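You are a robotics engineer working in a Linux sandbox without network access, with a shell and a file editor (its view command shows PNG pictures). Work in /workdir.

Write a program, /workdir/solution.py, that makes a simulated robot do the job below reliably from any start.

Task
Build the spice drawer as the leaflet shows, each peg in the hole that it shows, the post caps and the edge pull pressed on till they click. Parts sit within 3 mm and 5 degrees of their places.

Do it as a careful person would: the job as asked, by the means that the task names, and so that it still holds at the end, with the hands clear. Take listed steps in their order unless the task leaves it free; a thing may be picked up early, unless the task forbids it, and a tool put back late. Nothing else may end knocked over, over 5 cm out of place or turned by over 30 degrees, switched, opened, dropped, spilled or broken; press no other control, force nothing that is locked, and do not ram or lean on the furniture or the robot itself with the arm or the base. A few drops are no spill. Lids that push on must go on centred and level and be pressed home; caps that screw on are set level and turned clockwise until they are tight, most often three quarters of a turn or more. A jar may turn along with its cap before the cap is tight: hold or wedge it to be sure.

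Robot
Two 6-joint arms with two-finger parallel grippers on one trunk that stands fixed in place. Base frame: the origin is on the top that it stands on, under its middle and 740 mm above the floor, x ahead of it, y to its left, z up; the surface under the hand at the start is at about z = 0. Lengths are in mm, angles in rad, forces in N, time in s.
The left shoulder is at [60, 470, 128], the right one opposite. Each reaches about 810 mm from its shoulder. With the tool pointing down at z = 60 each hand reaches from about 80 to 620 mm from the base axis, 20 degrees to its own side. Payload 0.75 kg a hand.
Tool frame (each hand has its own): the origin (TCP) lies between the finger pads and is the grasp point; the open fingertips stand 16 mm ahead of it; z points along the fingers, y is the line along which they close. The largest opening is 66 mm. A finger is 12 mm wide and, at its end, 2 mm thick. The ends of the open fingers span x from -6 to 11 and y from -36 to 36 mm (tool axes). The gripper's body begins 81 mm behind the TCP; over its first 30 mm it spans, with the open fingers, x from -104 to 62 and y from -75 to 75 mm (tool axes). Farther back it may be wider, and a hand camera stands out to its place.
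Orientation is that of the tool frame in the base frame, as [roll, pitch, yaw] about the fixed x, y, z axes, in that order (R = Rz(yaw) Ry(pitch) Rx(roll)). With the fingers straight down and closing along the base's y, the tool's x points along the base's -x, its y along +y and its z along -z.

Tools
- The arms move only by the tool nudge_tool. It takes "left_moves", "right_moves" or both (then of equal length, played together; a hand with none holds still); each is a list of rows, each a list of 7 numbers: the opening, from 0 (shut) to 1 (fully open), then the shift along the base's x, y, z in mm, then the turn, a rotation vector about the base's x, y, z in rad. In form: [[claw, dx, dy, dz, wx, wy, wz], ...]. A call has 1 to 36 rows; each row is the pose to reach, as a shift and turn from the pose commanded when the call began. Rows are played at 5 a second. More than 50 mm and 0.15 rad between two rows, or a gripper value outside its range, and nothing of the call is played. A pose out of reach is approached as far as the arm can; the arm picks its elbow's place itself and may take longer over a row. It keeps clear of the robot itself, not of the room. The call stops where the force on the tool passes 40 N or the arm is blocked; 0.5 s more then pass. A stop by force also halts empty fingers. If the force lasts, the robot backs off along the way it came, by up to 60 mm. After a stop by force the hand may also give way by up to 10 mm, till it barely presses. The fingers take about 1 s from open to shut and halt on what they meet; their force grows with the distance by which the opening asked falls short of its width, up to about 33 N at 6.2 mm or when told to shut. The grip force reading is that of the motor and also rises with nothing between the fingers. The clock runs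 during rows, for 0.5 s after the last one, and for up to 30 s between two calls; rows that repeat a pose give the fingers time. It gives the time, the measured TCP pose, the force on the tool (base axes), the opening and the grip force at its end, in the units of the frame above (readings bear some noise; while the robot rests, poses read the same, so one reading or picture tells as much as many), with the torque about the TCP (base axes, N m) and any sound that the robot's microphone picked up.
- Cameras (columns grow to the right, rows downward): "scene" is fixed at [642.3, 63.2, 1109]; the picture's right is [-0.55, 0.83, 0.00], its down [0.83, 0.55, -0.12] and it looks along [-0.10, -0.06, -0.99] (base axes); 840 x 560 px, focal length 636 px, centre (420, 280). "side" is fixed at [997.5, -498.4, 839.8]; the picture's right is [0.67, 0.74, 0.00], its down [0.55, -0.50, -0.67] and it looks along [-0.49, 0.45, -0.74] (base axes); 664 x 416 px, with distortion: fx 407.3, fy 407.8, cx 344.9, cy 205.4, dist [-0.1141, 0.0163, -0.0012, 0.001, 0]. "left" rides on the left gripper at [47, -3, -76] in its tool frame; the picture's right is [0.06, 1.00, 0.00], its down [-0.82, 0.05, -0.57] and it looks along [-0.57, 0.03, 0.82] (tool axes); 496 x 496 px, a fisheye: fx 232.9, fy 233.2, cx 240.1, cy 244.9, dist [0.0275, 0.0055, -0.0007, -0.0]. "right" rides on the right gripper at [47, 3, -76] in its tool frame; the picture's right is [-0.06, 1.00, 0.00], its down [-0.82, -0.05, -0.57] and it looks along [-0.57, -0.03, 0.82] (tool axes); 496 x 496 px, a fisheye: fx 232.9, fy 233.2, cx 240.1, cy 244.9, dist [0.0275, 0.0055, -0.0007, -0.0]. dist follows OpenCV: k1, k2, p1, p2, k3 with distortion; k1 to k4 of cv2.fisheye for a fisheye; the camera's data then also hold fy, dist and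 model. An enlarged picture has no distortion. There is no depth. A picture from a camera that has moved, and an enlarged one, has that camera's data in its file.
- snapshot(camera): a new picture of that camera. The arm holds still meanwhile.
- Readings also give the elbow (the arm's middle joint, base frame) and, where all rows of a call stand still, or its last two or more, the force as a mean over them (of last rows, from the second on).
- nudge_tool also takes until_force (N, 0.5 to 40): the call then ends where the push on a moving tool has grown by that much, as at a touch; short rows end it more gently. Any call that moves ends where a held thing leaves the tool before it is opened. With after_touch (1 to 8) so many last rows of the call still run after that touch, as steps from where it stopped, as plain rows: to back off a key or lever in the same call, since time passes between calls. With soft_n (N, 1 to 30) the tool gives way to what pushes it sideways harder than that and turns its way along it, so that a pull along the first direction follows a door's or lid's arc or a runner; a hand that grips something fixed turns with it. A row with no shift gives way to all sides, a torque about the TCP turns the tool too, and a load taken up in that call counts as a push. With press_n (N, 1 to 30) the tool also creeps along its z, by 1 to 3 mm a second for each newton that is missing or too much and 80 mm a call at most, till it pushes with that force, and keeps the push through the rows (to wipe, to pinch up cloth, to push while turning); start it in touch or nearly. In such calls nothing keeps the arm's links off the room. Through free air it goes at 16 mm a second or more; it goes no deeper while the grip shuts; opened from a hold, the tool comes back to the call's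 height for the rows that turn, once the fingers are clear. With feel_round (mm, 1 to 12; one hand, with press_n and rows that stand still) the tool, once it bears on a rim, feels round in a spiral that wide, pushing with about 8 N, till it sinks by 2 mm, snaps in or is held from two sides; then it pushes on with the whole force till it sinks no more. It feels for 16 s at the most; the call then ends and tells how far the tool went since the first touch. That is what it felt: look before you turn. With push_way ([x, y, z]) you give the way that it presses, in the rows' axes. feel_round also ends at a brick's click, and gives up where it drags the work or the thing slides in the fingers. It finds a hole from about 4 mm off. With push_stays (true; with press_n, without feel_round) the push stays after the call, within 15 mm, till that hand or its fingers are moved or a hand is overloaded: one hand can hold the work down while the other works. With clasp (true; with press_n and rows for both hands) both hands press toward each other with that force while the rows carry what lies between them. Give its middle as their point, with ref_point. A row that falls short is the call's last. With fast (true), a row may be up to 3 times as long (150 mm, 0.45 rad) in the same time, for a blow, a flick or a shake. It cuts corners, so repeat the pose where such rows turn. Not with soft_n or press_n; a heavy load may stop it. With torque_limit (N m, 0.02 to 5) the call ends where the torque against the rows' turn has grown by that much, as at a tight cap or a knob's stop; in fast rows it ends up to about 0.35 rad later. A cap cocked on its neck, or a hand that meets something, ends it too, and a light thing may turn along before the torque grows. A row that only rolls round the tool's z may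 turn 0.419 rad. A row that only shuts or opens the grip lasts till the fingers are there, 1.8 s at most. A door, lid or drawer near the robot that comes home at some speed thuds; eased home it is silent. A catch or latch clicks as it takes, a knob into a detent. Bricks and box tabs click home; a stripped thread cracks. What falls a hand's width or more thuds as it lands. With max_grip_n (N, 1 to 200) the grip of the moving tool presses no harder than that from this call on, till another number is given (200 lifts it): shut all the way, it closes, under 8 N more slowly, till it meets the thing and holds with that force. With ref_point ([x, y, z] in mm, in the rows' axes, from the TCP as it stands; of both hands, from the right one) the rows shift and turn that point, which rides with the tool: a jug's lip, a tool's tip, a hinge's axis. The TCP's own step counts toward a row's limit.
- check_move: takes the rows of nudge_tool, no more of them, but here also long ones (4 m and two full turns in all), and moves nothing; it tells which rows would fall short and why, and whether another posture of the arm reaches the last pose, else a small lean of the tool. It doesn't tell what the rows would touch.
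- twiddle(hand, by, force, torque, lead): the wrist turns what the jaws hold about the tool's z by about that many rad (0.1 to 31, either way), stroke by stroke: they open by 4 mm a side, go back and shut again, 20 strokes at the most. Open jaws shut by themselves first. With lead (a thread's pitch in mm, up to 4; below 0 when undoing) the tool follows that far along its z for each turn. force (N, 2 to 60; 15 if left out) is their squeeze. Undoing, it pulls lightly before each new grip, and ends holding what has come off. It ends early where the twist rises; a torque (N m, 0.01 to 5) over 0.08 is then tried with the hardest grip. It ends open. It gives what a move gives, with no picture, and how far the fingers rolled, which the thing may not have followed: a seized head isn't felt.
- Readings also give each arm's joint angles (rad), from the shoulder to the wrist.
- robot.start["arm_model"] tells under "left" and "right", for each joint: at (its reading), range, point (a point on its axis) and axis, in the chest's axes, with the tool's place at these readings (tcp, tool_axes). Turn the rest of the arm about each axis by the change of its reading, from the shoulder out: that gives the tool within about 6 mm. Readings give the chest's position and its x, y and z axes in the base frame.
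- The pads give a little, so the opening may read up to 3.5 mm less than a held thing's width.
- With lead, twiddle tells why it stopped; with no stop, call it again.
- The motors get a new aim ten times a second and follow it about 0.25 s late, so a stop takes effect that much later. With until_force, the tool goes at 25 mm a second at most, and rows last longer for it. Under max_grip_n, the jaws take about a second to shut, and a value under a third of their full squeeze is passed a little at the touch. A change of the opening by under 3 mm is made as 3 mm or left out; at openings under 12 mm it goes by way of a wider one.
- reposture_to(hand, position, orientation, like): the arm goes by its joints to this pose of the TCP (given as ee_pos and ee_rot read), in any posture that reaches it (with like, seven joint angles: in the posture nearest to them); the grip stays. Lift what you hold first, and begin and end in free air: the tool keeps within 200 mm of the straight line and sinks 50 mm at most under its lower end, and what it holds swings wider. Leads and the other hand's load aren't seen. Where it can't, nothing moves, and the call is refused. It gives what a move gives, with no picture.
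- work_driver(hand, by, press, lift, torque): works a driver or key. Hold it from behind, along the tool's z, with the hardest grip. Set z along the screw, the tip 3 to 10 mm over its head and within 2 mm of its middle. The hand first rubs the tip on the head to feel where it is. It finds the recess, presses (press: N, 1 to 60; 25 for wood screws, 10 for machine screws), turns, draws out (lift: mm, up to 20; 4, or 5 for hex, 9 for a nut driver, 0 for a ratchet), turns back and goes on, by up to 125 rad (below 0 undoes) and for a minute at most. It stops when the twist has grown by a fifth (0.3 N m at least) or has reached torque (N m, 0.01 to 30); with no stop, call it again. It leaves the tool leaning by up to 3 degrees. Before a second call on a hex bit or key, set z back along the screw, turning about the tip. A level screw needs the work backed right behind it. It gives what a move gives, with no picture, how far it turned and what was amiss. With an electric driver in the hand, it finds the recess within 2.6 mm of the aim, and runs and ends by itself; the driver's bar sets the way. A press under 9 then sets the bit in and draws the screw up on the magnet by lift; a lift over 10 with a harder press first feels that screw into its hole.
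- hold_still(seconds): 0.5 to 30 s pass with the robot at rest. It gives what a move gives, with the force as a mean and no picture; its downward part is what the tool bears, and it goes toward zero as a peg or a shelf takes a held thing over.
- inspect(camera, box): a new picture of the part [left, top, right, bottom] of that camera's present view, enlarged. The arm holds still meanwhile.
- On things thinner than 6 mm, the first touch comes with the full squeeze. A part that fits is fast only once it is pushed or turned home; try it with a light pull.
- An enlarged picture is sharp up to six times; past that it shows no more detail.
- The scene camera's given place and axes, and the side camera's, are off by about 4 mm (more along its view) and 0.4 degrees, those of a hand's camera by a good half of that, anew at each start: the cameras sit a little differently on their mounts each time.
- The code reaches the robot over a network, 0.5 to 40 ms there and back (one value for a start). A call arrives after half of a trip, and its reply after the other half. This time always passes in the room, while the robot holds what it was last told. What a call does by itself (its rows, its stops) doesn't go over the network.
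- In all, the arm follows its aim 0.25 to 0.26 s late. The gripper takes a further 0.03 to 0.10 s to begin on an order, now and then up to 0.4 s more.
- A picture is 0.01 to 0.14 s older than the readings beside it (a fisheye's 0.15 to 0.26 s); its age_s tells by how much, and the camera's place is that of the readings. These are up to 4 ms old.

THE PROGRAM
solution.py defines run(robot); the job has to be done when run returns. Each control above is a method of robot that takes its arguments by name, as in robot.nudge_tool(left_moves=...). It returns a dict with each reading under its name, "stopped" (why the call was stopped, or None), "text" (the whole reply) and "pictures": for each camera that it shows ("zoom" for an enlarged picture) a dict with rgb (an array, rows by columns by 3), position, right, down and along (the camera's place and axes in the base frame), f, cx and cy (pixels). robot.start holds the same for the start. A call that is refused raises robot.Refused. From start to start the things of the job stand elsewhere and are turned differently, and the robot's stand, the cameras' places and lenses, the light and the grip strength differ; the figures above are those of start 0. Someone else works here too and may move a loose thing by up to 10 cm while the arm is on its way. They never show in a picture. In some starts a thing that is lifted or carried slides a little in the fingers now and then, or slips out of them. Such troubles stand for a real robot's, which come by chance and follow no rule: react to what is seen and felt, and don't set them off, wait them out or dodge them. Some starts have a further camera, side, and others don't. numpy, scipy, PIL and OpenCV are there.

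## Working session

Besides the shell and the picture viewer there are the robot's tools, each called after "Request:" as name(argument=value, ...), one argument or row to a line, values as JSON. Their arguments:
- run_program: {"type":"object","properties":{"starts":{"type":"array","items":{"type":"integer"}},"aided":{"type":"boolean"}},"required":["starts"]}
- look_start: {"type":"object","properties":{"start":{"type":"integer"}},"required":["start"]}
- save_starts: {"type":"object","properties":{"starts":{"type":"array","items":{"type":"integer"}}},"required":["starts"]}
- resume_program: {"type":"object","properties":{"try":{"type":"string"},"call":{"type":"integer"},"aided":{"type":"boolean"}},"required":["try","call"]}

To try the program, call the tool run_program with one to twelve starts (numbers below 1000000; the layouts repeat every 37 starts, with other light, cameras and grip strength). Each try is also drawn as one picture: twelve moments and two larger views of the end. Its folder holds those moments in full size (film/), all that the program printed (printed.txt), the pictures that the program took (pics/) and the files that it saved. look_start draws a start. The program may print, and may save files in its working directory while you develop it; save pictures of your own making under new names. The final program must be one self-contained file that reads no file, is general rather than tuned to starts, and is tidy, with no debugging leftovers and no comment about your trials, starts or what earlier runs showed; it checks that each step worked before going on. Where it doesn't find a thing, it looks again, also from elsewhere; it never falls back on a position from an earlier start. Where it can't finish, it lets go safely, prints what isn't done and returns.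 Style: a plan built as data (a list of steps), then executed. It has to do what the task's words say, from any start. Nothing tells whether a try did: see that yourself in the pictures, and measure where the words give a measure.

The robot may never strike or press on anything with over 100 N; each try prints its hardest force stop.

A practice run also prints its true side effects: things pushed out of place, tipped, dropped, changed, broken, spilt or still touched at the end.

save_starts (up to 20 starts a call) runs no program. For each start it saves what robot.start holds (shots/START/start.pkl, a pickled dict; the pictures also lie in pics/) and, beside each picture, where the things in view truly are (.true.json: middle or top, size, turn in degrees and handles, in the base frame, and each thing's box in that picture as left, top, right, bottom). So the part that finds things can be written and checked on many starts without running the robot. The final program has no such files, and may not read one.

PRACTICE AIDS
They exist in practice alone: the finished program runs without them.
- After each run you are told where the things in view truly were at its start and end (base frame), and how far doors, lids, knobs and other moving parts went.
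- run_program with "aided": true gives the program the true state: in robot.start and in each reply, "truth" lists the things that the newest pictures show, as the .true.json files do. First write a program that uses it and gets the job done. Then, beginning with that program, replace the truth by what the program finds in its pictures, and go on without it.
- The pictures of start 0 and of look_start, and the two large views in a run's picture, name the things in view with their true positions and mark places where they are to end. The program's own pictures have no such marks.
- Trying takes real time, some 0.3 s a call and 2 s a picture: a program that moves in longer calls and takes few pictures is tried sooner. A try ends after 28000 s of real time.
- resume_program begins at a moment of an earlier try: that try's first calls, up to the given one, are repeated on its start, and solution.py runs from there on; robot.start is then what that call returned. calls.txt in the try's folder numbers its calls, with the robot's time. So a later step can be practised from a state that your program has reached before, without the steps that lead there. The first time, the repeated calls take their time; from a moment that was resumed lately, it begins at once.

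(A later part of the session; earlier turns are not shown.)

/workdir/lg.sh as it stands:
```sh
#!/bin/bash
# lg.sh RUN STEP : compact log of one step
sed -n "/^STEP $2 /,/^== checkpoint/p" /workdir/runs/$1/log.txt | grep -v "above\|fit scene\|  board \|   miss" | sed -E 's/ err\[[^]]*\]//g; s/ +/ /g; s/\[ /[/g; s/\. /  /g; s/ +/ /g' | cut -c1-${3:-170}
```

```bash
cd /workdir && ./lg.sh 036_start52 1 190 | sed -n 1,45p;  ./lg.sh 036_start52 3 190 | sed -n 1,50p
```

```text
STEP 1 the peg at (-22, 30) on the drawer bottom
 follow drawer bottom 0.83 [-0 0.1 0 -0 -0 0 ] from home [-0 0.1 -0 -0 -0 0 ]
 follow tray 0.90 [0 0 0 -0 0 0.] 
 route 0.6 [436 245.6 19 ] [('l', array([2.4, 4.1, 29.7]), 'h-120 p0.92 r0')]
 #40 hand left drawer 0.87/207 peg 0.82/207 [0 -0.7 -0.1 -0.5 0.2 0 ] cam [-1.7 1.3 -0.5 0.4 0.3 0.2]
 #41 hand left drawer 0.67/133 peg 0.86/213 [-0.3 -0.6 -0.1 -0.4 0.6 0 ] cam [0.8 -0.4 -0.2 -0.1 -0.2 -0.1]
 closed l 16.6 off [1.4 0.7 -0.8 -0 0.2 0 ] F 32.9
 #42 hand left peg 0.91/211 [-0.5 0.1 -0.2 0.4 -0.2 0 ]
 #43 hand left drawer 0.90/343 peg 0.85/170 [-0.3 0.1 -0.2 0.3 0.7 -0 ] cam [-0.1 0.7 -0.7 0 0.1 0 ]
 look [-0.7 2.3 53.1] tilt [1.2 -0.2 0.2] F [1.1 -1.9 1.4] call 124
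 #44 hand left drawer 0.81/254 peg 0.92/185 [-0.4 0.1 -0.3 0.3 0.8 0 ] cam [0.3 -1.2 0.3 0.2 -0.2 0 ]
 look [-0.9 0.7 24.3] tilt [0.4 -0.3 -0.4] F [0.3 -1.6 2.2] call 127
 lower 19.2 [-0.6 0.1 18.9] tilt [0.2 0.1 0.2] F [0 -1.2 1.3] call 128
 lower 17.2 [0.1 0.8 15 ] tilt [0.4 0.3 0.4] F [-2.3 1.7 0.5] call 129
 lower 15.2 [0.2 0.9 12 ] tilt [0.6 0.2 0.2] F [-3.5 3.8 0.5] call 130
 lower 13.2 [1.1 -1.8 12.4] tilt [0 0.1 0.1] F [-3.5 3.2 0.5] call 131
 lower 10.2 [0.4 -1.5 11.1] tilt [-0.2 0.2 0.1] F [0 -0.2 0.3] call 132
 lower 7.2 [-0 -1.2 10.8] tilt [-0.6 0.7 0.5] F [2.4 -1.5 6.6] call 133
 #45 hand left drawer 0.87/185 peg 0.91/194 [-0.5 0.1 -0.3 0.2 0.6 0 ] cam [-0.1 -0.1 0.2 -0.1 0.1 0.1]
 look [-0 -1.5 10.9] tilt [-0.9 0.8 0.7] F [2.4 -1.5 6.6] call 135
 touching [0.2 -1.1 11.2] tilt [-0.9 0.8 0.7] F [2.4 -1.5 6.6] call 135
 lower 19.2 [0.1 -0.3 23.1] tilt [-0.3 -0.3 -0.1] F [-1.4 0.8 -0.3] call 137
 #46 hand left drawer 0.82/256 peg 0.92/186 [-0.4 0.1 -0.3 0.3 0.8 0 ] cam [-0 -0.2 0.7 0.1 -0.1 -0.1]
 look [-0.5 -0.7 22.8] tilt [-0 -0.4 -0.2] F [-1.4 0.8 -0.3] call 139
 touching [-3.8 -7 19 ] tilt [-0 -0.4 -0.2] F [-1.4 0.8 -0.3] call 139
 lower 19.2 [0 0.4 17.3] tilt [0.2 -0 0.1] F [2.7 -1.8 -0.9] call 141
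 lower 17.2 [-1.1 1 13 ] tilt [0.5 0.3 -0 ] F [-3.4 2.8 0.2] call 142
 lower 15.2 [1.6 -2.3 15.7] tilt [-0 -0.2 0 ] F [-3.7 3.8 0.7] call 143
 lower 13.2 [-0.6 0.1 9.6] tilt [0.1 0.3 0 ] F [2.7 -2.9 -0.8] call 144
 lower 10.2 [0.1 -0.2 9.3] tilt [-0.1 -0.1 0 ] F [1 -0.5 -0.5] call 145
 lower 7.2 [0.3 0.1 7.7] tilt [-0 -0 0.3] F [0.2 0.6 1.5] call 146
 lower 4.2 [0.8 -1.1 7.8] tilt [-0.3 0.2 0.6] F [-1.8 1.3 3.8] call 147
 #47 hand left drawer 0.35/175 peg 0.89/185 [-0.5 0.1 -0.3 0.2 0.6 0 ] cam [-0.4 0.8 -2.4 0.5 -1.5 0.7]
TROUBLE things aren't where they were call 149
 follow drawer bottom 0.83 [0 -0 0 -0 -0 -0.] from home [-0 0 -0 -0 -0 0.]
 follow rack 0.83 [0 0.1 0 0 -0 -0 ] 
 follow tray 0.88 [-0.1 -0 0 -0 0 0 ] 
 follow drawer bottom 0.83 [-0 -0 -0 -0 -0 -0.] from home [-0 0 -0 -0 -0 0.]
 route 0.6 [287.8 500.2 296.8] [('l', array([1.7, 2.9, 30.3]), 'h-120 p0.92 r0')]
 #57 hand left drawer 0.91/362 peg 0.87/174 [0.4 0.1 -1.1 -0.1 0.7 -0 ] cam [-0.4 0.9 -0.7 0 0.2 0.1]
 look [2.7 -0.7 58.8] tilt [0.5 -0.4 0.4] F [-3.7 3 0.1] call 165
 #58 hand left drawer 0.80/271 peg 0.89/184 [0.3 0.1 -1.1 0 0.9 -0 ] cam [1 -0.7 0.2 0.3 -0.4 0.1]
 look [0.1 -0.3 24.9] tilt [0.5 -0.3 -0.3] F [0.4 0 1.2] call 168
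 lower 19.2 [-0.6 -0.4 19.4] tilt [0.2 0 -0.1] F [0.2 -0.4 1 ] call 169
 lower 17.2 [0.2 0.8 16 ] tilt [0.2 0.2 -0 ] F [-1.1 1.1 1.2] call 170
STEP 3 the peg at (66, 30) on the drawer bottom
 follow drawer bottom 0.81 [-0 0 0 -0 -0 0.] from home [-0.1 0.1 -0 -0 -0 0 ]
 route 2.9 [627.3 48.2 11.2] [('l', array([-3.7, 2.1, 46.2]), 'h-30 p0.79 r0')]
 #71 hand left drawer 0.78/265 peg 0.80/251 [1.3 -1.3 0 -0.4 0.1 0 ] cam [2.1 -1 -0.1 -0.6 -0.7 -0.2]
 #72 hand left drawer 0.79/234 peg 0.80/263 [-0.1 0.2 0.1 0.2 0.3 -0 ] cam [-0.1 0.4 -0.2 0.1 0.1 -0 ]
 closed l 16.6 off [0 1.3 -0.4 0 0.1 0.2] F 33.0
 #73 hand left peg 0.81/261 [-0.5 0 0.6 0.7 -0.5 0 ]
 #74 hand left drawer 0.94/361 peg 0.91/195 [-0.8 0 0.7 0.7 -0.6 -0 ] cam [-0.4 -0.2 -0.4 -0.2 0 0.2]
 look [-1.5 -0.1 59.2] tilt [-0.1 -0.6 -0.1] F [-0.2 0.1 -2 ] call 238
 #75 hand left drawer 0.86/272 peg 0.92/215 [-0.9 0.1 0.8 0.6 -0.5 -0 ] cam [0.2 0.6 -0.2 0.4 0.1 -0.1]
 look [-1.7 3 22.4] tilt [0.5 0.8 0.1] F [-1.7 1.8 0.3] call 241
 lower 19.2 [-0.7 1.7 14.9] tilt [0.1 0.5 0.2] F [-0.2 -1.3 0.8] call 242
 lower 17.2 [0 0.6 15.6] tilt [-0.1 0.3 0.1] F [-3.4 5.4 -0.1] call 243
 lower 15.2 [0.8 0.1 13 ] tilt [-0.1 0.2 0 ] F [-2.9 3.3 0.5] call 244
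 lower 13.2 [-0.2 -1.5 12.4] tilt [0.2 -0.1 0.1] F [0.2 1.5 0.3] call 245
 lower 10.2 [-0.1 -3 12.2] tilt [-0.2 -0.2 0 ] F [-0.2 0 3.7] call 246
 lower 7.2 [1 -3.4 12.1] tilt [-0.3 -0.5 -0.3] F [0.2 -1.4 3.6] call 247
 #76 hand left drawer 0.84/255 peg 0.92/217 [-0.9 0.1 0.8 0.4 -0.4 0 ] cam [-0.1 -0.8 0.2 -0.4 0 0.1]
 look [1.4 -3.8 11.9] tilt [-0.6 -0.8 -0.3] F [0.2 -1.4 3.6] call 249
 touching [2.2 -4.2 11.2] tilt [-0.6 -0.8 -0.3] F [0.2 -1.4 3.6] call 249
 lower 19.2 [1 -0.3 23.5] tilt [0.1 -0.3 -0.1] F [1.1 -1.2 -1.7] call 251
 #77 hand left drawer 0.95/267 peg 0.92/203 [-0.9 0.1 0.8 0.3 -0.5 -0 ] cam [0.1 0.3 -0.9 -0.1 -0.1 0 ]
 look [0.3 -0.1 24.2] tilt [-0 -0.4 -0.2] F [1.1 -1.2 -1.7] call 253
 touching [4.5 -2.3 20.2] tilt [-0 -0.4 -0.2] F [1.1 -1.2 -1.7] call 253
 lower 19.2 [0.4 0 18.7] tilt [-0.1 -0.2 -0.2] F [3.6 -3.4 0.2] call 255
 lower 17.2 [-0.6 1 17.8] tilt [0.2 0.2 -0.1] F [1.4 0.4 0.6] call 256
 lower 15.2 [0.8 -0.6 14.4] tilt [0.1 0 -0.1] F [-4 4.6 0.4] call 257
 lower 13.2 [0.9 -0.8 13.5] tilt [-0.1 -0 0 ] F [1 -1.3 2 ] call 258
 lower 10.2 [-0.3 -0.3 9.6] tilt [0.1 0.1 0.1] F [1.1 -1.6 0.6] call 259
 lower 7.2 [0.1 -0.3 8.2] tilt [0.1 -0.2 -0.1] F [0.1 0 0.6] call 260
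 lower 4.2 [0.3 -0.4 8 ] tilt [0.1 -0.2 -0.1] F [-1.7 2.7 3.4] call 261
 #78 hand left drawer 0.45/250 peg 0.91/201 [-0.9 0.1 0.8 0.2 -0.3 -0 ] cam [2.5 0.5 -0.9 -0.1 0.1 0.2]
TROUBLE things aren't where they were call 263
 follow drawer bottom 0.81 [0 -0 0 -0 -0 -0.] from home [-0 0 -0 -0 -0 0.]
 follow rack 0.83 [0 0 0 0 -0 -0.] 
 follow tray 0.89 [0 -0 0 -0 0 -0.] 
 follow drawer bottom 0.81 [-0 0 0 -0 -0 0.] from home [-0 0.1 -0 -0 -0 0 ]
 route 1.5 [281.8 499 282.5] [('l', array([-3.4, 1.9, 46 ]), 'h-30 p0.79 r0')]
 #86 hand left drawer 0.95/360 peg 0.91/199 [-0.7 0.1 0.8 0 -0.3 -0 ] cam [-0.5 -0.1 -0.7 -0.1 0.1 0.3]
 look [0.6 1.1 56.7] tilt [0.1 -0.5 0.2] F [-2.6 3.3 -0.4] call 277
 #87 hand left drawer 0.95/270 peg 0.92/205 [-0.9 0.1 0.8 0 -0.4 -0 ] cam [0.5 -0.3 0.1 -0.2 -0 -0.1]
 look [0.9 -0.9 25.8] tilt [-0.2 -0.4 -0.3] F [0.5 -0.5 1.3] call 280
 lower 19.2 [-0.3 0.1 18.4] tilt [0.2 0 -0.2] F [-1.3 1.7 0.7] call 281
 lower 17.2 [-0.4 -0.1 15.9] tilt [0.2 0 -0.2] F [0.7 -0.3 0.6] call 282
 lower 15.2 [-0.5 -0.6 14.3] tilt [0.1 0.1 -0.2] F [0.6 -0.3 1 ] call 283
 lower 13.2 [0.1 0.3 11.2] tilt [0.3 0.1 -0 ] F [-2.5 2.4 0.7] call 284
 lower 10.2 [0.3 0.4 10.7] tilt [0.3 0 -0.1] F [1.3 -0.8 1.6] call 285
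 lower 7.2 [0.5 0.6 7.5] tilt [0.2 -0.1 0.2] F [1.5 -0.4 0.4] call 286
 lower 4.2 [0.5 0.1 3.8] tilt [0.2 -0 0.3] F [1.2 -0.4 1.1] call 287
 home [-0.1 0.4 0.4] tilt [0.1 0.1 0.2] F [0.6 -0.9 9.2] call 288
```

```bash
cd /workdir && grep -n "^STEP\|TROUBLE\|   !" runs/036_start51/log.txt | cut -c1-260; grep -n "TROUBLE\|   !" runs/036_start49/log.txt runs/036_start52/log.txt| cut -c1-300
```

```text
49:STEP 0 the peg at (-66, 64) on the drawer bottom
60:   ! 70 nudge_tool ["left joints allow a turn about the tool's z of: [4.363, -1.745]", 'heard: thud', 'stopped in row 21 (left hand): the held thing left the tool; the commanded pose is now the measured one']
61:TROUBLE the left arm met something call 70
104:STEP 1 the peg at (-22, 30) on the drawer bottom
129:STEP 2 the peg at (22, 98) on the drawer bottom
158:STEP 3 the peg at (66, 30) on the drawer bottom
252:TROUBLE the peg didn't find its hole call 311
342:TROUBLE the peg didn't find its hole call 398
430:TROUBLE the peg didn't find its hole call 483
461:TROUBLE the peg didn't stay in its place call 515
500:STEP 4 the post at (108, -128) on the drawer bottom
514:   ! 600 nudge_tool ["right joints allow a turn about the tool's z of: [3.142, -2.967]", 'stopped in row 13 (right hand): the held thing left the tool; the commanded pose is now the measured one']
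515:TROUBLE the right arm met something call 600
606:STEP 5 the post at (108, 128) on the drawer bottom
691:TROUBLE the post didn't go home call 811
772:TROUBLE the post didn't find its hole call 889
807:STEP 6 the post at (-108, -128) on the drawer bottom
844:STEP 7 the post at (-108, 128) on the drawer bottom
872:STEP 8 the drawer within reach
970:STEP 9 the ribbed side panel at (0, -128) on the drawer bottom
1000:STEP 10 the plain side panel at (0, 128) on the drawer bottom
1042:TROUBLE the plain side panel didn't go home call 1217
1091:TROUBLE the plain side panel didn't go home call 1291
1144:TROUBLE the plain side panel didn't go home call 1367
1197:   ! 1441 nudge_tool ["left joints allow a turn about the tool's z of: [1.396, -4.538]", 'stops so far: 1, the hardest at 44 N', 'stopped in row 14 (left hand): the force on the tool passed its limit at 44 N (the readings are from after the stop); the com
1198:TROUBLE the plain side panel met with too much force call 1441
1251:TROUBLE the plain side panel didn't go home call 1514
1292:TROUBLE the plain side panel didn't find its way in call 1553
runs/036_start49/log.txt:191:TROUBLE things aren't where they were call 228
runs/036_start49/log.txt:447:TROUBLE the plain side panel didn't go home call 579
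runs/036_start49/log.txt:448:   ! 584 nudge_tool ["left joints allow a turn about the tool's z of: [2.443, -3.491]", 'heard: thud', 'stopped in row 4 (left hand): the held thing left the tool; the commanded pose is now the measured one']
runs/036_start49/log.txt:449:TROUBLE the left arm met something call 584
runs/036_start49/log.txt:467:TROUBLE there is no way to get a plain side panel to its place call 603
runs/036_start49/log.txt:481:TROUBLE there is no way to get a plain side panel to its place call 615
runs/036_start49/log.txt:495:TROUBLE there is no way to get a plain side panel to its place call 627
runs/036_start49/log.txt:509:TROUBLE there is no way to get a plain side panel to its place call 639
runs/036_start52/log.txt:129:TROUBLE things aren't where they were call 149
runs/036_start52/log.txt:222:TROUBLE things aren't where they were call 263
runs/036_start52/log.txt:478:   ! 578 nudge_tool ["right joints allow a turn about the tool's z of: [5.236, -0.873]", 'stops so far: 1, the hardest at 45 N', 'stopped in row 18 (right hand): the force on the tool passed its limit at 45 N (the readings are from after the stop); the commanded pose is 
runs/036_start52/log.txt:479:TROUBLE the ribbed side panel met with too much force call 578
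runs/036_start52/log.txt:518:TROUBLE the ribbed side panel didn't find its way in call 614
runs/036_start52/log.txt:536:TROUBLE the fingers didn't close on the ribbed side panel call 640
runs/036_start52/log.txt:887:   ! 1126 nudge_tool ["left joints allow a turn about the tool's z of: [4.189, -1.745]", 'stops so far: 2, the hardest at 45 N', 'stopped in row 5 (left hand): the arm was blocked (hand on something outside); the commanded pose is now the measured one']
runs/036_start52/log.txt:890:TROUBLE the cap didn't go home call 1129
runs/036_start52/log.txt:921:   ! 1159 nudge_tool ["left joints allow a turn about the tool's z of: [4.189, -1.745]", 'stops so far: 3, the hardest at 45 N', 'stopped in row 9 (left hand): the arm was blocked (hand on something outside); the commanded pose is now the measured one']
runs/036_start52/log.txt:924:TROUBLE the cap didn't go home call 1162
runs/036_start52/log.txt:954:   ! 1192 nudge_tool ["left joints allow a turn about the tool's z of: [4.189, -1.745]", 'stops so far: 4, the hardest at 45 N', 'stopped in row 8 (left hand): the arm was blocked (hand on something outside); the commanded pose is now the measured one']
runs/036_start52/log.txt:957:TROUBLE the cap didn't go home call 1195
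runs/036_start52/log.txt:986:   ! 1224 nudge_tool ["left joints allow a turn about the tool's z of: [4.189, -1.745]", 'stops so far: 5, the hardest at 45 N', 'stopped in row 9 (left hand): the arm was blocked (hand on something outside); the commanded pose is now the measured one']
runs/036_start52/log.txt:989:TROUBLE the cap didn't go home call 1227
runs/036_start52/log.txt:1018:   ! 1256 nudge_tool ["left joints allow a turn about the tool's z of: [4.189, -1.92]", 'stops so far: 6, the hardest at 45 N', 'stopped in row 10 (left hand): the arm was blocked (hand on something outside); the commanded pose is now the measured one']
runs/036_start52/log.txt:1021:TROUBLE the cap didn't go home call 1259
runs/036_start52/log.txt:1051:TROUBLE the cap didn't slip over its seat call 1285
```

```bash
cd /workdir && sed -n '49,103p' runs/036_start51/log.txt | sed -E 's/ +/ /g; s/\[ /[/g' | grep -v "lower" | cut -c1-200; echo; sed -n '158,215p' runs/036_start51/log.txt | sed -E 's/ +/ /g; s/\[ /[/g' | cut -c1-200
```

```text
STEP 0 the peg at (-66, 64) on the drawer bottom
 #28 fit scene 0.88/530 [492. -1.8 22. -0. -0. 2.3]
 follow drawer bottom 0.88 [0. 0. -0. -0. -0. -0.] from home [-0. 0.1 -0. -0. -0. -0. ]
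 #29 fit scene 0.84/1627 [502.6 279.7 19. -0. -0. 0.1]
 follow tray 0.84 [-0. 0. -0. 0. -0. -0.] 
 route 0.0 [472.5 252.7 19. ] [('l', array([-0. , -2.3, 31.5]), 'h90 p0.39 r0')]
 #30 hand left peg 0.70/221 [-0.1 1.1 -0.1 0.6 -0. -0. ] err[-3.7 -0.5 -0.2] cam [0. 0.6 -1.1 -0.1 -0.1 -0.1]
 #31 hand left peg 0.71/219 [0. 0.3 -0.1 0.1 0.1 0. ] err[-3.6 -0.2 -0.3] cam [-0.2 -0.1 -0.2 0. 0. 0.1]
 closed l 16.6 off [-0.4 -0.3 -1.1 0.1 0.2 -0. ] F 32.6
 #32 hand left peg 0.76/246 [-0.4 0.3 0.6 -0.7 0.7 -0. ] err[-3.2 -0.5 0.9]
 #33 hand left peg 0.77/246 [-0.5 0.3 0.7 -0.7 0.7 -0. ] err[-3.2 -0.6 1. ]
 ! 70 nudge_tool ["left joints allow a turn about the tool's z of: [4.363, -1.745]", 'heard: thud', 'stopped in row 21 (left hand): the held thing left the tool; the commanded pose is now the measured
TROUBLE the left arm met something call 70
 #34 fit scene 0.88/530 [492. -1.8 22. -0. -0. 2.3]
 follow drawer bottom 0.88 [-0. -0. -0. -0. -0. -0.] from home [-0. 0.1 -0. -0. -0. -0. ]
 #35 fit scene 0.83/2291 [525.6 -335.8 9. 0. -0. 0.3]
 follow rack 0.83 [0. -0. -0. 0. -0. -0.] 
 #36 fit scene 0.84/1561 [502.5 279.7 19. -0. -0. 0.1]
 follow tray 0.84 [-0. 0. -0. -0. -0. 0.] 
 #37 above back 0.83/309 [0.1 0. 0. 0.1 0. -0. ] err[0.8 -1.5 0. ] ribbed 0.87/277 [-0. 0. -0. 0.1 -0. -0. ] err[0.8 -1.2 0. ] plain 0.98/210 [0.1 -0. -0. -0. 0. 0. ] err[0.4 -0.8 -0. ] long 0.88/252 
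 #38 above cap 0.75/136 [-0. -0. -0. -0. -0. 0.] cap 0.78/137 [-0. 0. -0. -0. -0. -0.1] cap 0.75/136 [0. -0. -0. -0. -0. -0.1] cap 0.75/136 [0.1 -0. -0. -0. -0. 0. ] post 0.93/113 [0. 0. -0. 0. -0.1 0
 #39 above oak 0.76/513 [-0.1 -0.1 -0. -0.1 -0. 0. ] err[-0.2 -2.2 -0.3]
 #40 above peg 0.72/136 [-0.2 -0.2 -0. 0.1 -0.1 0. ] err[-1.8 0.4 -0.9]
 #41 above peg 0.65/156 [0. -0. -0. -0. -0. -0.] err[-2.9 -2.1 -0.9]
 #42 fit scene 0.59/104 [470.3 237.4 27.4 59.4 81. 82.6]
 #43 fit scene 0.57/107 [521.2 254.4 28. 76.5 -57.5 -57.1]
 #44 fit scene 0.88/530 [492. -1.8 22. -0. -0. 2.3]
 follow drawer bottom 0.88 [0. -0. -0. -0. -0. -0.] from home [-0. 0.1 -0. -0. -0. -0. ]
 #45 fit scene 0.85/1551 [502.5 279.7 19. -0. -0. 0.1]
 follow tray 0.85 [-0. -0. -0. -0. -0. 0.] 
 route 0.0 [472.4 306.7 19. ] [('l', array([2. , 1.1, 31.5]), 'h-150 p0.39 r0')]
 #46 hand left drawer 0.90/70 peg 0.72/203 [-0.2 -0.3 -0.1 -0.5 0.3 0. ] err[-3.7 -1.4 -0.3] cam [0.3 -0.3 0. -0.1 -0.2 -0.3]
 #47 hand left drawer 0.94/31 peg 0.72/208 [-0.3 -0.2 -0.1 -0. -0.2 -0. ] err[-4.1 -1.5 -0.4] cam [-0.5 -0.1 -0.5 -0.1 0.2 0.1]
 closed l 16.6 off [0.1 0.5 -3. -0.1 0.2 0. ] F 33.0
 #48 hand left peg 0.73/271 [-0.9 0.1 0.3 0. 0.2 -0. ] err[-3.7 -0. -0.4]
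 #49 hand left peg 0.71/274 [-1.3 0.1 0.5 0.2 -0.3 -0. ] err[-3.4 0.2 -0.2]
 #50 hand left drawer 0.85/406 peg 0.83/202 [-1. 0.1 0.2 0.1 0.1 -0. ] err[-2. -1.7 0.3] cam [1.1 0.3 -0.8 -0.1 -0.2 -0.3]
 look [2.5 -0.6 55.4] tilt [0.1 0.2 -0.2] F [-2.9 2.9 0. ] call 104
 #51 hand left drawer 0.85/324 peg 0.78/216 [-1. 0.1 0.1 0.2 -0.1 -0. ] err[-2.2 -1.8 0.5] cam [0.4 -0.1 0. -0.1 -0.2 -0.1]
 #52 hand left drawer 0.85/324 peg 0.81/217 [-1.4 0.1 0.4 0.1 -0.5 -0. ] err[-1.9 -1.5 0.8] cam [0.4 -0.1 0. -0.1 -0.2 -0.1]
 look [0.5 0.4 24.6] tilt [0. 0.3 -0.1] F [0.8 0.8 1.2] call 107
 home [-0.5 0.2 -0.3] tilt [0.1 0.1 0.1] F [1.6 0.9 11.2] call 115
 #53 hand left drawer 0.88/218 peg 0.69/145 [-0.4 0.1 -0.1 0.2 -0.1 -0. ] err[-2.2 -2.2 -0.5] cam [0.5 -0.1 -0.1 -0.1 -0.3 0. ]
 #54 hand left drawer 0.88/218 peg 0.68/148 [-1. 0.1 0.1 0.2 0.5 -0. ] err[-1.9 -1.6 -0.3] cam [0.5 -0.1 -0.1 -0.1 -0.3 0. ]
 look [-1.1 -0.1 -0.4] tilt [0.2 0.3 -0.2] F [1.6 0.9 11.2] call 117
 #55 hand left drawer 0.79/556 peg 0.69/234 [-0.1 -0.2 -0.9 0.8 -1.2 -0. ] err[-1.8 -2.2 -1. ] cam [-0.6 0.7 0.2 0.4 0.3 0.2]
 seat peg 0.69/234 [-0.1 -0.2 -0.9 0.8 -1.2 -0. ]
== checkpoint 01 call 123 robot time 170.9 real 179 cpu 39

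STEP 3 the peg at (66, 30) on the drawer bottom
 #76 fit scene 0.84/680 [492. -1.7 22. -0. -0. 2.3]
 follow drawer bottom 0.84 [-0. 0. -0. -0. -0. 0.] from home [-0.1 0.1 -0. -0. -0. 0. ]
 route 7.5 [470.3 237.2 27.9] [('l', array([0., 11., 26.]), 'h-90 p1.57 r0'), ('r', array([-0. , -5.5, 52.3]), 'h90 p1.18 r0')]
 #77 hand left drawer 0.87/119 peg 0.49/261 [0. 0.1 0. 0.1 -0.2 0.8] err[-1.8 -1.1 0.3] cam [-1. -0.1 -0.2 0. 0.2 0. ]
 #78 hand left drawer 0.96/78 peg 0.54/250 [-0.3 0.1 0. 0. -0.1 0.6] err[-2.1 -1. 0.4] cam [0.3 0.2 -0.2 0. -0.1 -0.1]
 closed l 16.6 off [-1.8 -1.2 -1.4 0.1 -0.3 -0. ] F 32.3
 #79 hand left peg 0.84/262 [0.1 0.1 -1. 0. 1.5 -0.7] err[-2.4 -0.7 -0.3]
 #80 hand left peg 0.89/250 [1. 0.1 -0.4 0.5 1.5 -0.2] err[-1.5 -1.2 1.3]
 #81 hand right peg 0.74/242 [0.7 1. 0. 0.1 1.8 -0. ] err[-0.9 -1.1 -0. ]
 miss r [0.3 1.3 -3.7] [2. 10. -9. -4. 2. 6.]
 #82 hand right peg 0.81/204 [-0.2 -0.3 0.6 -0.4 0.5 0.2] err[-2. -0.7 1.1]
 closed r 16.6 off [-0.2 -0.6 -1.2 0.1 0.1 0.2] F 32.9
 #83 hand right drawer 0.90/287 peg 0.82/199 [0.5 0.2 -0.9 -0.6 -0. 0. ] err[-1.5 -0.1 1. ] cam [-0.3 -0.1 0.1 0.1 0. 0.1]
 look [1.8 1.2 55.1] tilt [-0.4 -0.7 0.1] F [-5.1 -3.2 0.1] call 233
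 #84 hand right drawer 0.88/286 peg 0.81/207 [0.4 0.1 -0.9 -0.6 -0.1 0. ] err[-0.9 0. 0.5] cam [-0.7 0. 0.2 0. 0. -0. ]
 look [0.2 2. 26.6] tilt [-0.2 -0.4 0.6] F [0.7 1. 1.8] call 236
 lower 19.2 [-0.4 -0.1 18. ] tilt [-0.3 -0.2 0.1] F [2. 1.2 0.7] call 237
 lower 17.2 [-0.3 0. 16.2] tilt [-0.2 -0.3 0.2] F [-1.5 -1.2 1.7] call 238
 lower 15.2 [-0.3 0.1 14. ] tilt [-0.2 -0.3 0.1] F [-2.3 -0.8 0.7] call 239
 lower 13.2 [-0. 0.1 12. ] tilt [-0.2 -0.2 0.2] F [-0.9 -0.7 1.7] call 240
 lower 10.2 [-0. 0.7 11.5] tilt [0.1 -0.2 0.1] F [-1.8 -0.3 1.7] call 241
 lower 7.2 [0.2 1.1 11.1] tilt [0.3 -0.3 0.2] F [-1.7 -0.8 3.4] call 242
 #85 hand right drawer 0.80/312 peg 0.86/203 [0.3 -0.1 -0.9 -0.5 -0.2 -0. ] err[-0.7 -0.1 -0.4] cam [-0.6 -0.3 0.1 0. 0.2 0.1]
 look [0.4 1.3 10.8] tilt [0.4 -0.2 0.4] F [-1.7 -0.8 3.4] call 244
 touching [0.4 0.5 11.2] tilt [0.4 -0.2 0.4] F [-1.7 -0.8 3.4] call 244
 lower 19.2 [1.8 -0.4 22.2] tilt [0.1 -0.4 0.2] F [-2.4 -1.7 -0.4] call 246
 #86 hand right drawer 0.85/342 peg 0.85/223 [0.5 0.1 -0.9 -0.8 -0.2 0. ] err[-0.9 0.1 -0.2] cam [0.3 -0.4 0.7 0.1 -0. -0. ]
 look [1.7 0.5 21.9] tilt [0.1 -0.7 0.1] F [-2.4 -1.7 -0.4] call 248
 touching [2. 7.6 18.1] tilt [0.1 -0.7 0.1] F [-2.4 -1.7 -0.4] call 248
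 lower 19.2 [1. 0.2 21.3] tilt [-0.1 -0.6 0.5] F [2.7 1.1 -1. ] call 250
 lower 17.2 [-0.2 -0.3 18.5] tilt [0.1 -0.4 0.4] F [3.9 2.5 -0.5] call 251
 lower 15.2 [-0.2 -0.3 18. ] tilt [0.2 -0.4 0.3] F [1. 0.4 0.6] call 252
 lower 13.2 [-1.1 -1.8 9.8] tilt [-0.5 0. 0.3] F [-2.7 -0.9 0.9] call 253
 lower 10.2 [1.8 0. 9.3] tilt [-0.2 -0.4 0.2] F [-3.7 -2.8 0.1] call 254
 lower 7.2 [1.4 0.3 8.3] tilt [0.1 -0.3 0.2] F [1.3 0.4 2.8] call 255
 lower 4.2 [1.5 1.1 8.3] tilt [0.6 -0.2 -0.1] F [2.3 2.4 5.7] call 256
 #87 hand right drawer 0.83/291 peg 0.83/223 [0.5 -0. -0.9 -0.7 0.4 -0. ] err[-1.5 0.7 -0.3] cam [0.4 4.7 -5.7 -0.1 -0. -0.1]
 look [1.3 -6.1 11.8] tilt [0.1 -0.2 -0.1] F [2.3 2.4 5.7] call 258
 touching [1.4 -5. 11.2] tilt [0.1 -0.2 -0.1] F [2.3 2.4 5.7] call 258
 lower 19.2 [3.3 0.9 22. ] tilt [0.1 -0.5 -0.2] F [-1.8 -0.6 0.8] call 260
 lower 17.2 [-0.7 -0.3 16.4] tilt [-0.2 -0.1 0.1] F [3.3 1.7 0.2] call 261
 lower 15.2 [1.3 1.8 17.2] tilt [-0. -0.5 0.1] F [-5. -2.5 0.8] call 262
 lower 13.2 [-0.9 -0.3 11.1] tilt [-0.3 -0.1 0.1] F [2. 1.3 0.9] call 263
 lower 10.2 [-0.1 0.2 11.1] tilt [-0.2 -0.3 0.2] F [-4.2 -2.7 0.7] call 264
 lower 7.2 [1.3 2.1 10.6] tilt [-0.1 -0.5 0.2] F [-4.1 -1.7 1.5] call 265
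 #88 hand right drawer 0.82/310 peg 0.84/225 [0.5 -0.1 -0.9 -0.6 0.3 -0. ] err[-1.2 0.4 0.3] cam [0.1 1. -1.3 -0. 0. 0. ]
 look [1.1 0.7 11.4] tilt [0. -0.4 0.3] F [-4.1 -1.7 1.5] call 267
 touching [1.2 1. 11.2] tilt [0. -0.4 0.3] F [-4.1 -1.7 1.5] call 267
 lower 19.2 [1.2 0.2 22.3] tilt [-0.2 -0.3 -0.1] F [6.1 2.7 -0.4] call 269
 #89 hand right drawer 0.85/344 peg 0.84/224 [0.4 0.1 -0.9 -0.9 0. -0. ] err[-1.2 -0.5 0.3] cam [-0.4 0.5 -0.3 0.1 0.1 0.1]
 look [1.5 -0.2 22.4] tilt [-0. -0.5 -0. ] F [6.1 2.7 -0.4] call 271
 touching [1.8 6.9 18.7] tilt [-0. -0.5 -0. ] F [6.1 2.7 -0.4] call 271
 lower 19.2 [0.8 0.3 24.1] tilt [0.1 -0.7 0.3] F [-3.7 -2.2 1. ] call 273
 #90 hand right drawer 0.89/287 peg 0.83/206 [0.3 0.1 -0.9 -0.9 -0.3 -0. ] err[-0.6 0.4 -0.2] cam [0.4 5.3 -6. 0. -0. 0. ]
 look [0.5 -6.4 27.9] tilt [0.5 -0.6 0.3] F [-3.7 -2.2 1. ] call 275
 touching [0.7 0.7 24.1] tilt [0.5 -0.6 0.3] F [-3.7 -2.2 1. ] call 275
 lower 19.2 [2.6 0.7 20.3] tilt [-0.2 -0.2 -0.1] F [-3.8 -3.2 0.9] call 277
```

```bash
cd /workdir && f(){ sed -n "/^STEP $2 /,/^== checkpoint/p" runs/$1/log.txt | grep -v "above\|fit scene\|follow\|   miss" | sed -E 's/ +/ /g; s/\[ /[/g; s/\. / /g; s/\.\]/]/g' | cut -c1-${3:-200}; }; f 036_start49 9; f 036_start49 10 | head -50
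```

```text
STEP 9 the ribbed side panel at (0, -128) on the drawer bottom
 route 0.1 [478.5 -337.5 9 ] [('r', array([-2.3, 0 , 55.5]), 'h0 p0.39 r1')]
 #151 hand right drawer 0.79/79 ribbed 0.85/475 [-0.4 0.1 0.1 -0 0 0 ] err[3 -2.2 0.1] cam [-1 -0.1 -1.2 0.1 -0.3 -0.1]
 ribs ribbed side panel [37.9 21.6]
 #152 hand right drawer 0.80/69 ribbed 0.82/506 [-0 0 0.1 -0.1 0 0.1] err[3.1 -2.1 0.2] cam [-0.3 0.6 -0.3 0.2 -0 -0.2]
 closed r 5.4 off [-0.1 -1.3 -2.5 0.3 -0.2 -0 ] F 32.8
 #153 hand right ribbed 0.89/701 [-0.3 0.1 1.7 0.4 0.6 0.2] err[2.8 -2.6 1.8]
 #154 hand right drawer 0.94/114 ribbed 0.81/601 [-0.4 -0.1 1.2 0.3 0.4 0 ] err[3.9 -2 -0.3] cam [0.8 -1.7 -0 0 -0.1 -0.2]
 look [1.1 -0.8 123.7] tilt [0.2 0.2 -0.4] F [-0.1 0.5 -2.7] call 492
 #155 hand right drawer 0.91/84 ribbed 0.85/606 [-0 -0.2 1 0.2 0.5 -0.1] err[4.7 -2.5 0.1] cam [-0.2 -0.7 -0.9 -0.3 -0 0.1]
 look [2.2 0.4 93.4] tilt [0.2 -2.7 0.1] F [2.9 2.6 0 ] call 495
 near [1.8 -0.5 82.9] tilt [-0.3 -2.6 -0.2] F [-0.1 -0.6 -0.2] call 496
 rub [1.3 -1.8 73.3] tilt [-0.7 -2.5 -0 ] F [0.5 0.4 -0.4] call 497
 #156 hand right drawer 0.87/99 ribbed 0.84/581 [0.1 -0.3 0.7 0.2 1 -0.2] err[4.9 -0.9 -0.4] cam [-0.9 0.5 0.9 0.4 0.1 -0 ]
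 look [-1.3 -0.3 67.3] tilt [-0.7 -3 -0.3] F [3.1 3.5 -0.4] call 500
 near2 [-1.6 -1.3 78 ] tilt [-0.7 -3 -0.3] F [3.1 3.5 -0.4] call 500
 rub [-4.2 -1.4 74.4] tilt [-0.4 -1.2 -0.3] F [0 1 -1.7] call 501
 #157 hand right drawer 0.86/102 ribbed 0.84/588 [-0.1 -0.3 1.2 0.2 0.6 -0.2] err[4.5 -0.7 -0.9] cam [-0.2 0.4 0.3 0.1 0.1 0 ]
 look [-1.4 -0.3 70.7] tilt [-0.4 -0.2 -0.3] F [-2.8 -2.9 -1.6] call 504
 home [-0.8 -0.3 0 ] tilt [-0.1 0.3 -0 ] F [-2.1 1.2 8 ] call 505
 #158 hand right drawer 0.80/214 ribbed 0.89/507 [-0.2 -0.2 1.8 0.3 1.6 -0.3] err[5.1 -1.4 0.3] cam [-0.1 -0.5 -0.3 0 0.1 0.1]
 look [0.7 -0.5 -0.9] tilt [-0.4 -0.6 -0.2] F [-2.1 1.2 8 ] call 507
 #159 hand right drawer 0.83/453 ribbed 0.94/275 [-0.1 -0 -2.8 -1.8 0.1 0.1] err[5.5 0.3 -2.9] cam [-3.2 -0.3 -0.3 -0 0.1 -0.1]
 seat ribbed side panel 0.94/275 [-0.1 -0 -2.8 -1.8 0.1 0.1]
== checkpoint 10 call 515 robot time 750.5 real 834 cpu 117
STEP 10 the plain side panel at (0, 128) on the drawer bottom
 route 2.9 [528.6 -338 9 ] [('r', array([-16.2, 0 , 54.2]), 'h-0 p0.79 r1'), ('l', array([27 , -0 , 55.2]), 'h180 p0.52 r1')]
 #162 hand right drawer 0.85/160 plain 0.86/539 [0.4 -0.4 0 0.5 -0 0.1] err[4.1 -2.6 0.1] cam [2.7 0.7 -2.1 0.1 0.4 -0.4]
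 #163 hand right drawer 0.87/234 plain 0.90/568 [0 -0.3 -0 0.1 -0 0.1] err[4.6 -2.6 0 ] cam [2 -0.5 -1 -0 -0.4 0.2]
 closed r 5.1 off [0.7 0.5 0.4 -0.1 -0.1 -0 ] F 33.2
 #164 hand right plain 0.83/371 [0.1 -0.1 -2.4 0 -1.2 -0 ] err[4.6 -3.3 -2.5]
 #165 hand right plain 0.82/571 [0.1 -0.2 -1.4 0.2 -0.6 -0.2] err[3.4 -1.6 2.3]
 #166 hand left plain 0.93/319 [1.2 1 0.2 -0.1 0.8 0.2] err[3.3 -2.5 3.2]
 #167 hand left plain 0.89/390 [1.7 0.2 0.1 -0 0.2 0 ] err[2.6 -3.3 3 ]
 closed l 5.1 off [-0.3 -0.3 0 -0.1 -0.1 0.2] F 32.4
 #168 hand left drawer 0.83/230 plain 0.83/276 [-0.3 -0.2 -0.4 0.1 0.9 -0.3] err[7.3 -3.8 2.1] cam [0.9 -0.8 0.4 -0.1 -0.3 -0.1]
 look [-2 -0.7 123.1] tilt [-0.6 0.8 -0.2] F [3.4 -3.6 -0.9] call 553
 #169 hand left drawer 0.79/81 plain 0.81/303 [-0.3 -0.2 -0.9 0.1 1.3 -0.1] err[7.5 -3.5 2.1] cam [-0.2 0.2 0.4 0.1 0.1 0 ]
 look [-2.7 -0 89.7] tilt [-0.3 3.1 0.3] F [3.7 -3.1 -0.1] call 556
 near [-2.4 0.2 84 ] tilt [-0.1 3.1 -0.2] F [1.8 -0.7 0.5] call 557
 rub [-2.4 -1.2 81.1] tilt [0.1 3 0.1] F [-1.7 1.3 2.4] call 558
 rub [-2.8 -1.6 78.3] tilt [-0.3 2.6 0.2] F [0.2 -1.2 0.7] call 559
 rub [-1.7 -0 78.7] tilt [-0.1 2.6 0.2] F [-0.9 0.8 -1 ] call 560
 rub [-1.7 0.2 76.9] tilt [-0.1 2.3 0.1] F [3.7 -3.3 1.1] call 561
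 #170 hand left drawer 0.83/99 plain 0.84/300 [-0 -0.2 -0.5 0.1 -0.7 -0.1] err[8.3 -4.5 3.6] cam [0.6 0.2 0 0 -0.1 -0.2]
 look [5.2 1.7 77.9] tilt [0.1 0.4 0.4] F [2.6 -4.2 -1.5] call 564
 near2 [5.2 0.4 79.4] tilt [0.1 0.4 0.4] F [2.6 -4.2 -1.5] call 564
 rub [4.3 -0.5 82.1] tilt [-0.1 1.7 0.2] F [2.3 -2.3 2.7] call 565
 rub [5.3 1.5 81 ] tilt [-0.1 1.5 -0.2] F [1.4 -1 -0.9] call 566
 rub [4.8 1 82.2] tilt [0 1.6 0.1] F [0.8 -2 -0.5] call 567
 rub [5.2 0.1 81 ] tilt [0.1 1.4 -0.1] F [1.2 -0.8 -0.5] call 568
 rub [5.8 -0.4 81.3] tilt [-0.2 1.3 -0 ] F [0.8 0.2 -1.1] call 569
 rub [5.9 -2.1 81.2] tilt [-0.2 1.5 0.1] F [0.2 0 -0.6] call 570
 rub [5.6 -2 82 ] tilt [-0.1 1.7 0.4] F [0.7 -1.3 -0.2] call 571
 rub [2.9 -0.1 78.1] tilt [-0.1 1.1 -0 ] F [-2.7 3.2 0.6] call 572
 rub [1.9 -1.3 76.9] tilt [-0.2 1.1 0.2] F [1.3 -2.5 2.8] call 573
 #171 hand left drawer 0.80/99 plain 0.83/294 [-0.1 -0.2 0.1 0.1 -1.9 -0.1] err[7.4 -4.2 4.4] cam [0.7 0.5 -0.7 -0 -0.2 -0.1]
 look [1.8 0.1 75.6] tilt [-0.4 -0.7 0.1] F [-3 3.3 0.2] call 576
 home [-13 2.9 37.2] tilt [1 4.4 0 ] F [-9 7.9 28.5] call 577
 #172 hand left drawer 0.83/85 plain 0.35/336 [0.2 -0 0.5 0.1 -0.2 0.4] err[15.2 -6.2 8 ] cam [-1.7 -0.1 0.1 0.1 0.2 0.2]
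 #173 hand left drawer 0.82/86 plain 0.59/284 [1.2 0.2 3.4 -0.1 2.2 0.9] err[14.7 -5.9 12 ] cam [-1.8 -0.1 0.1 0.1 0.2 0.2]
 look [-16.4 2.9 35.1] tilt [1 8.6 0.8] F [-9 7.9 28.5] call 579
TROUBLE the plain side panel didn't go home call 579
 ! 584 nudge_tool ["left joints allow a turn about the tool's z of: [2.443, -3.491]", 'heard: thud', 'stopped in row 4 (left hand): the held thing left the tool; the commanded pose is now the measured
TROUBLE the left arm met something call 584
 stance [0 0 0 0 0 0] 7.4 room 10.0 as is 7.4
TROUBLE there is no way to get a plain side panel to its place call 603
 stance [0 0 0 0 0 0] 5.7 room 10.0 as is 5.7
TROUBLE there is no way to get a plain side panel to its place call 615
 stance [0 0 0 0 0 0] 7.5 room 10.0 as is 7.5
TROUBLE there is no way to get a plain side panel to its place call 627
 stance [0 0 0 0 0 0] 7.6 room 10.0 as is 7.6
TROUBLE there is no way to get a plain side panel to its place call 639
Traceback (most recent call last):
 File "solution.py", line 2553, in run
```

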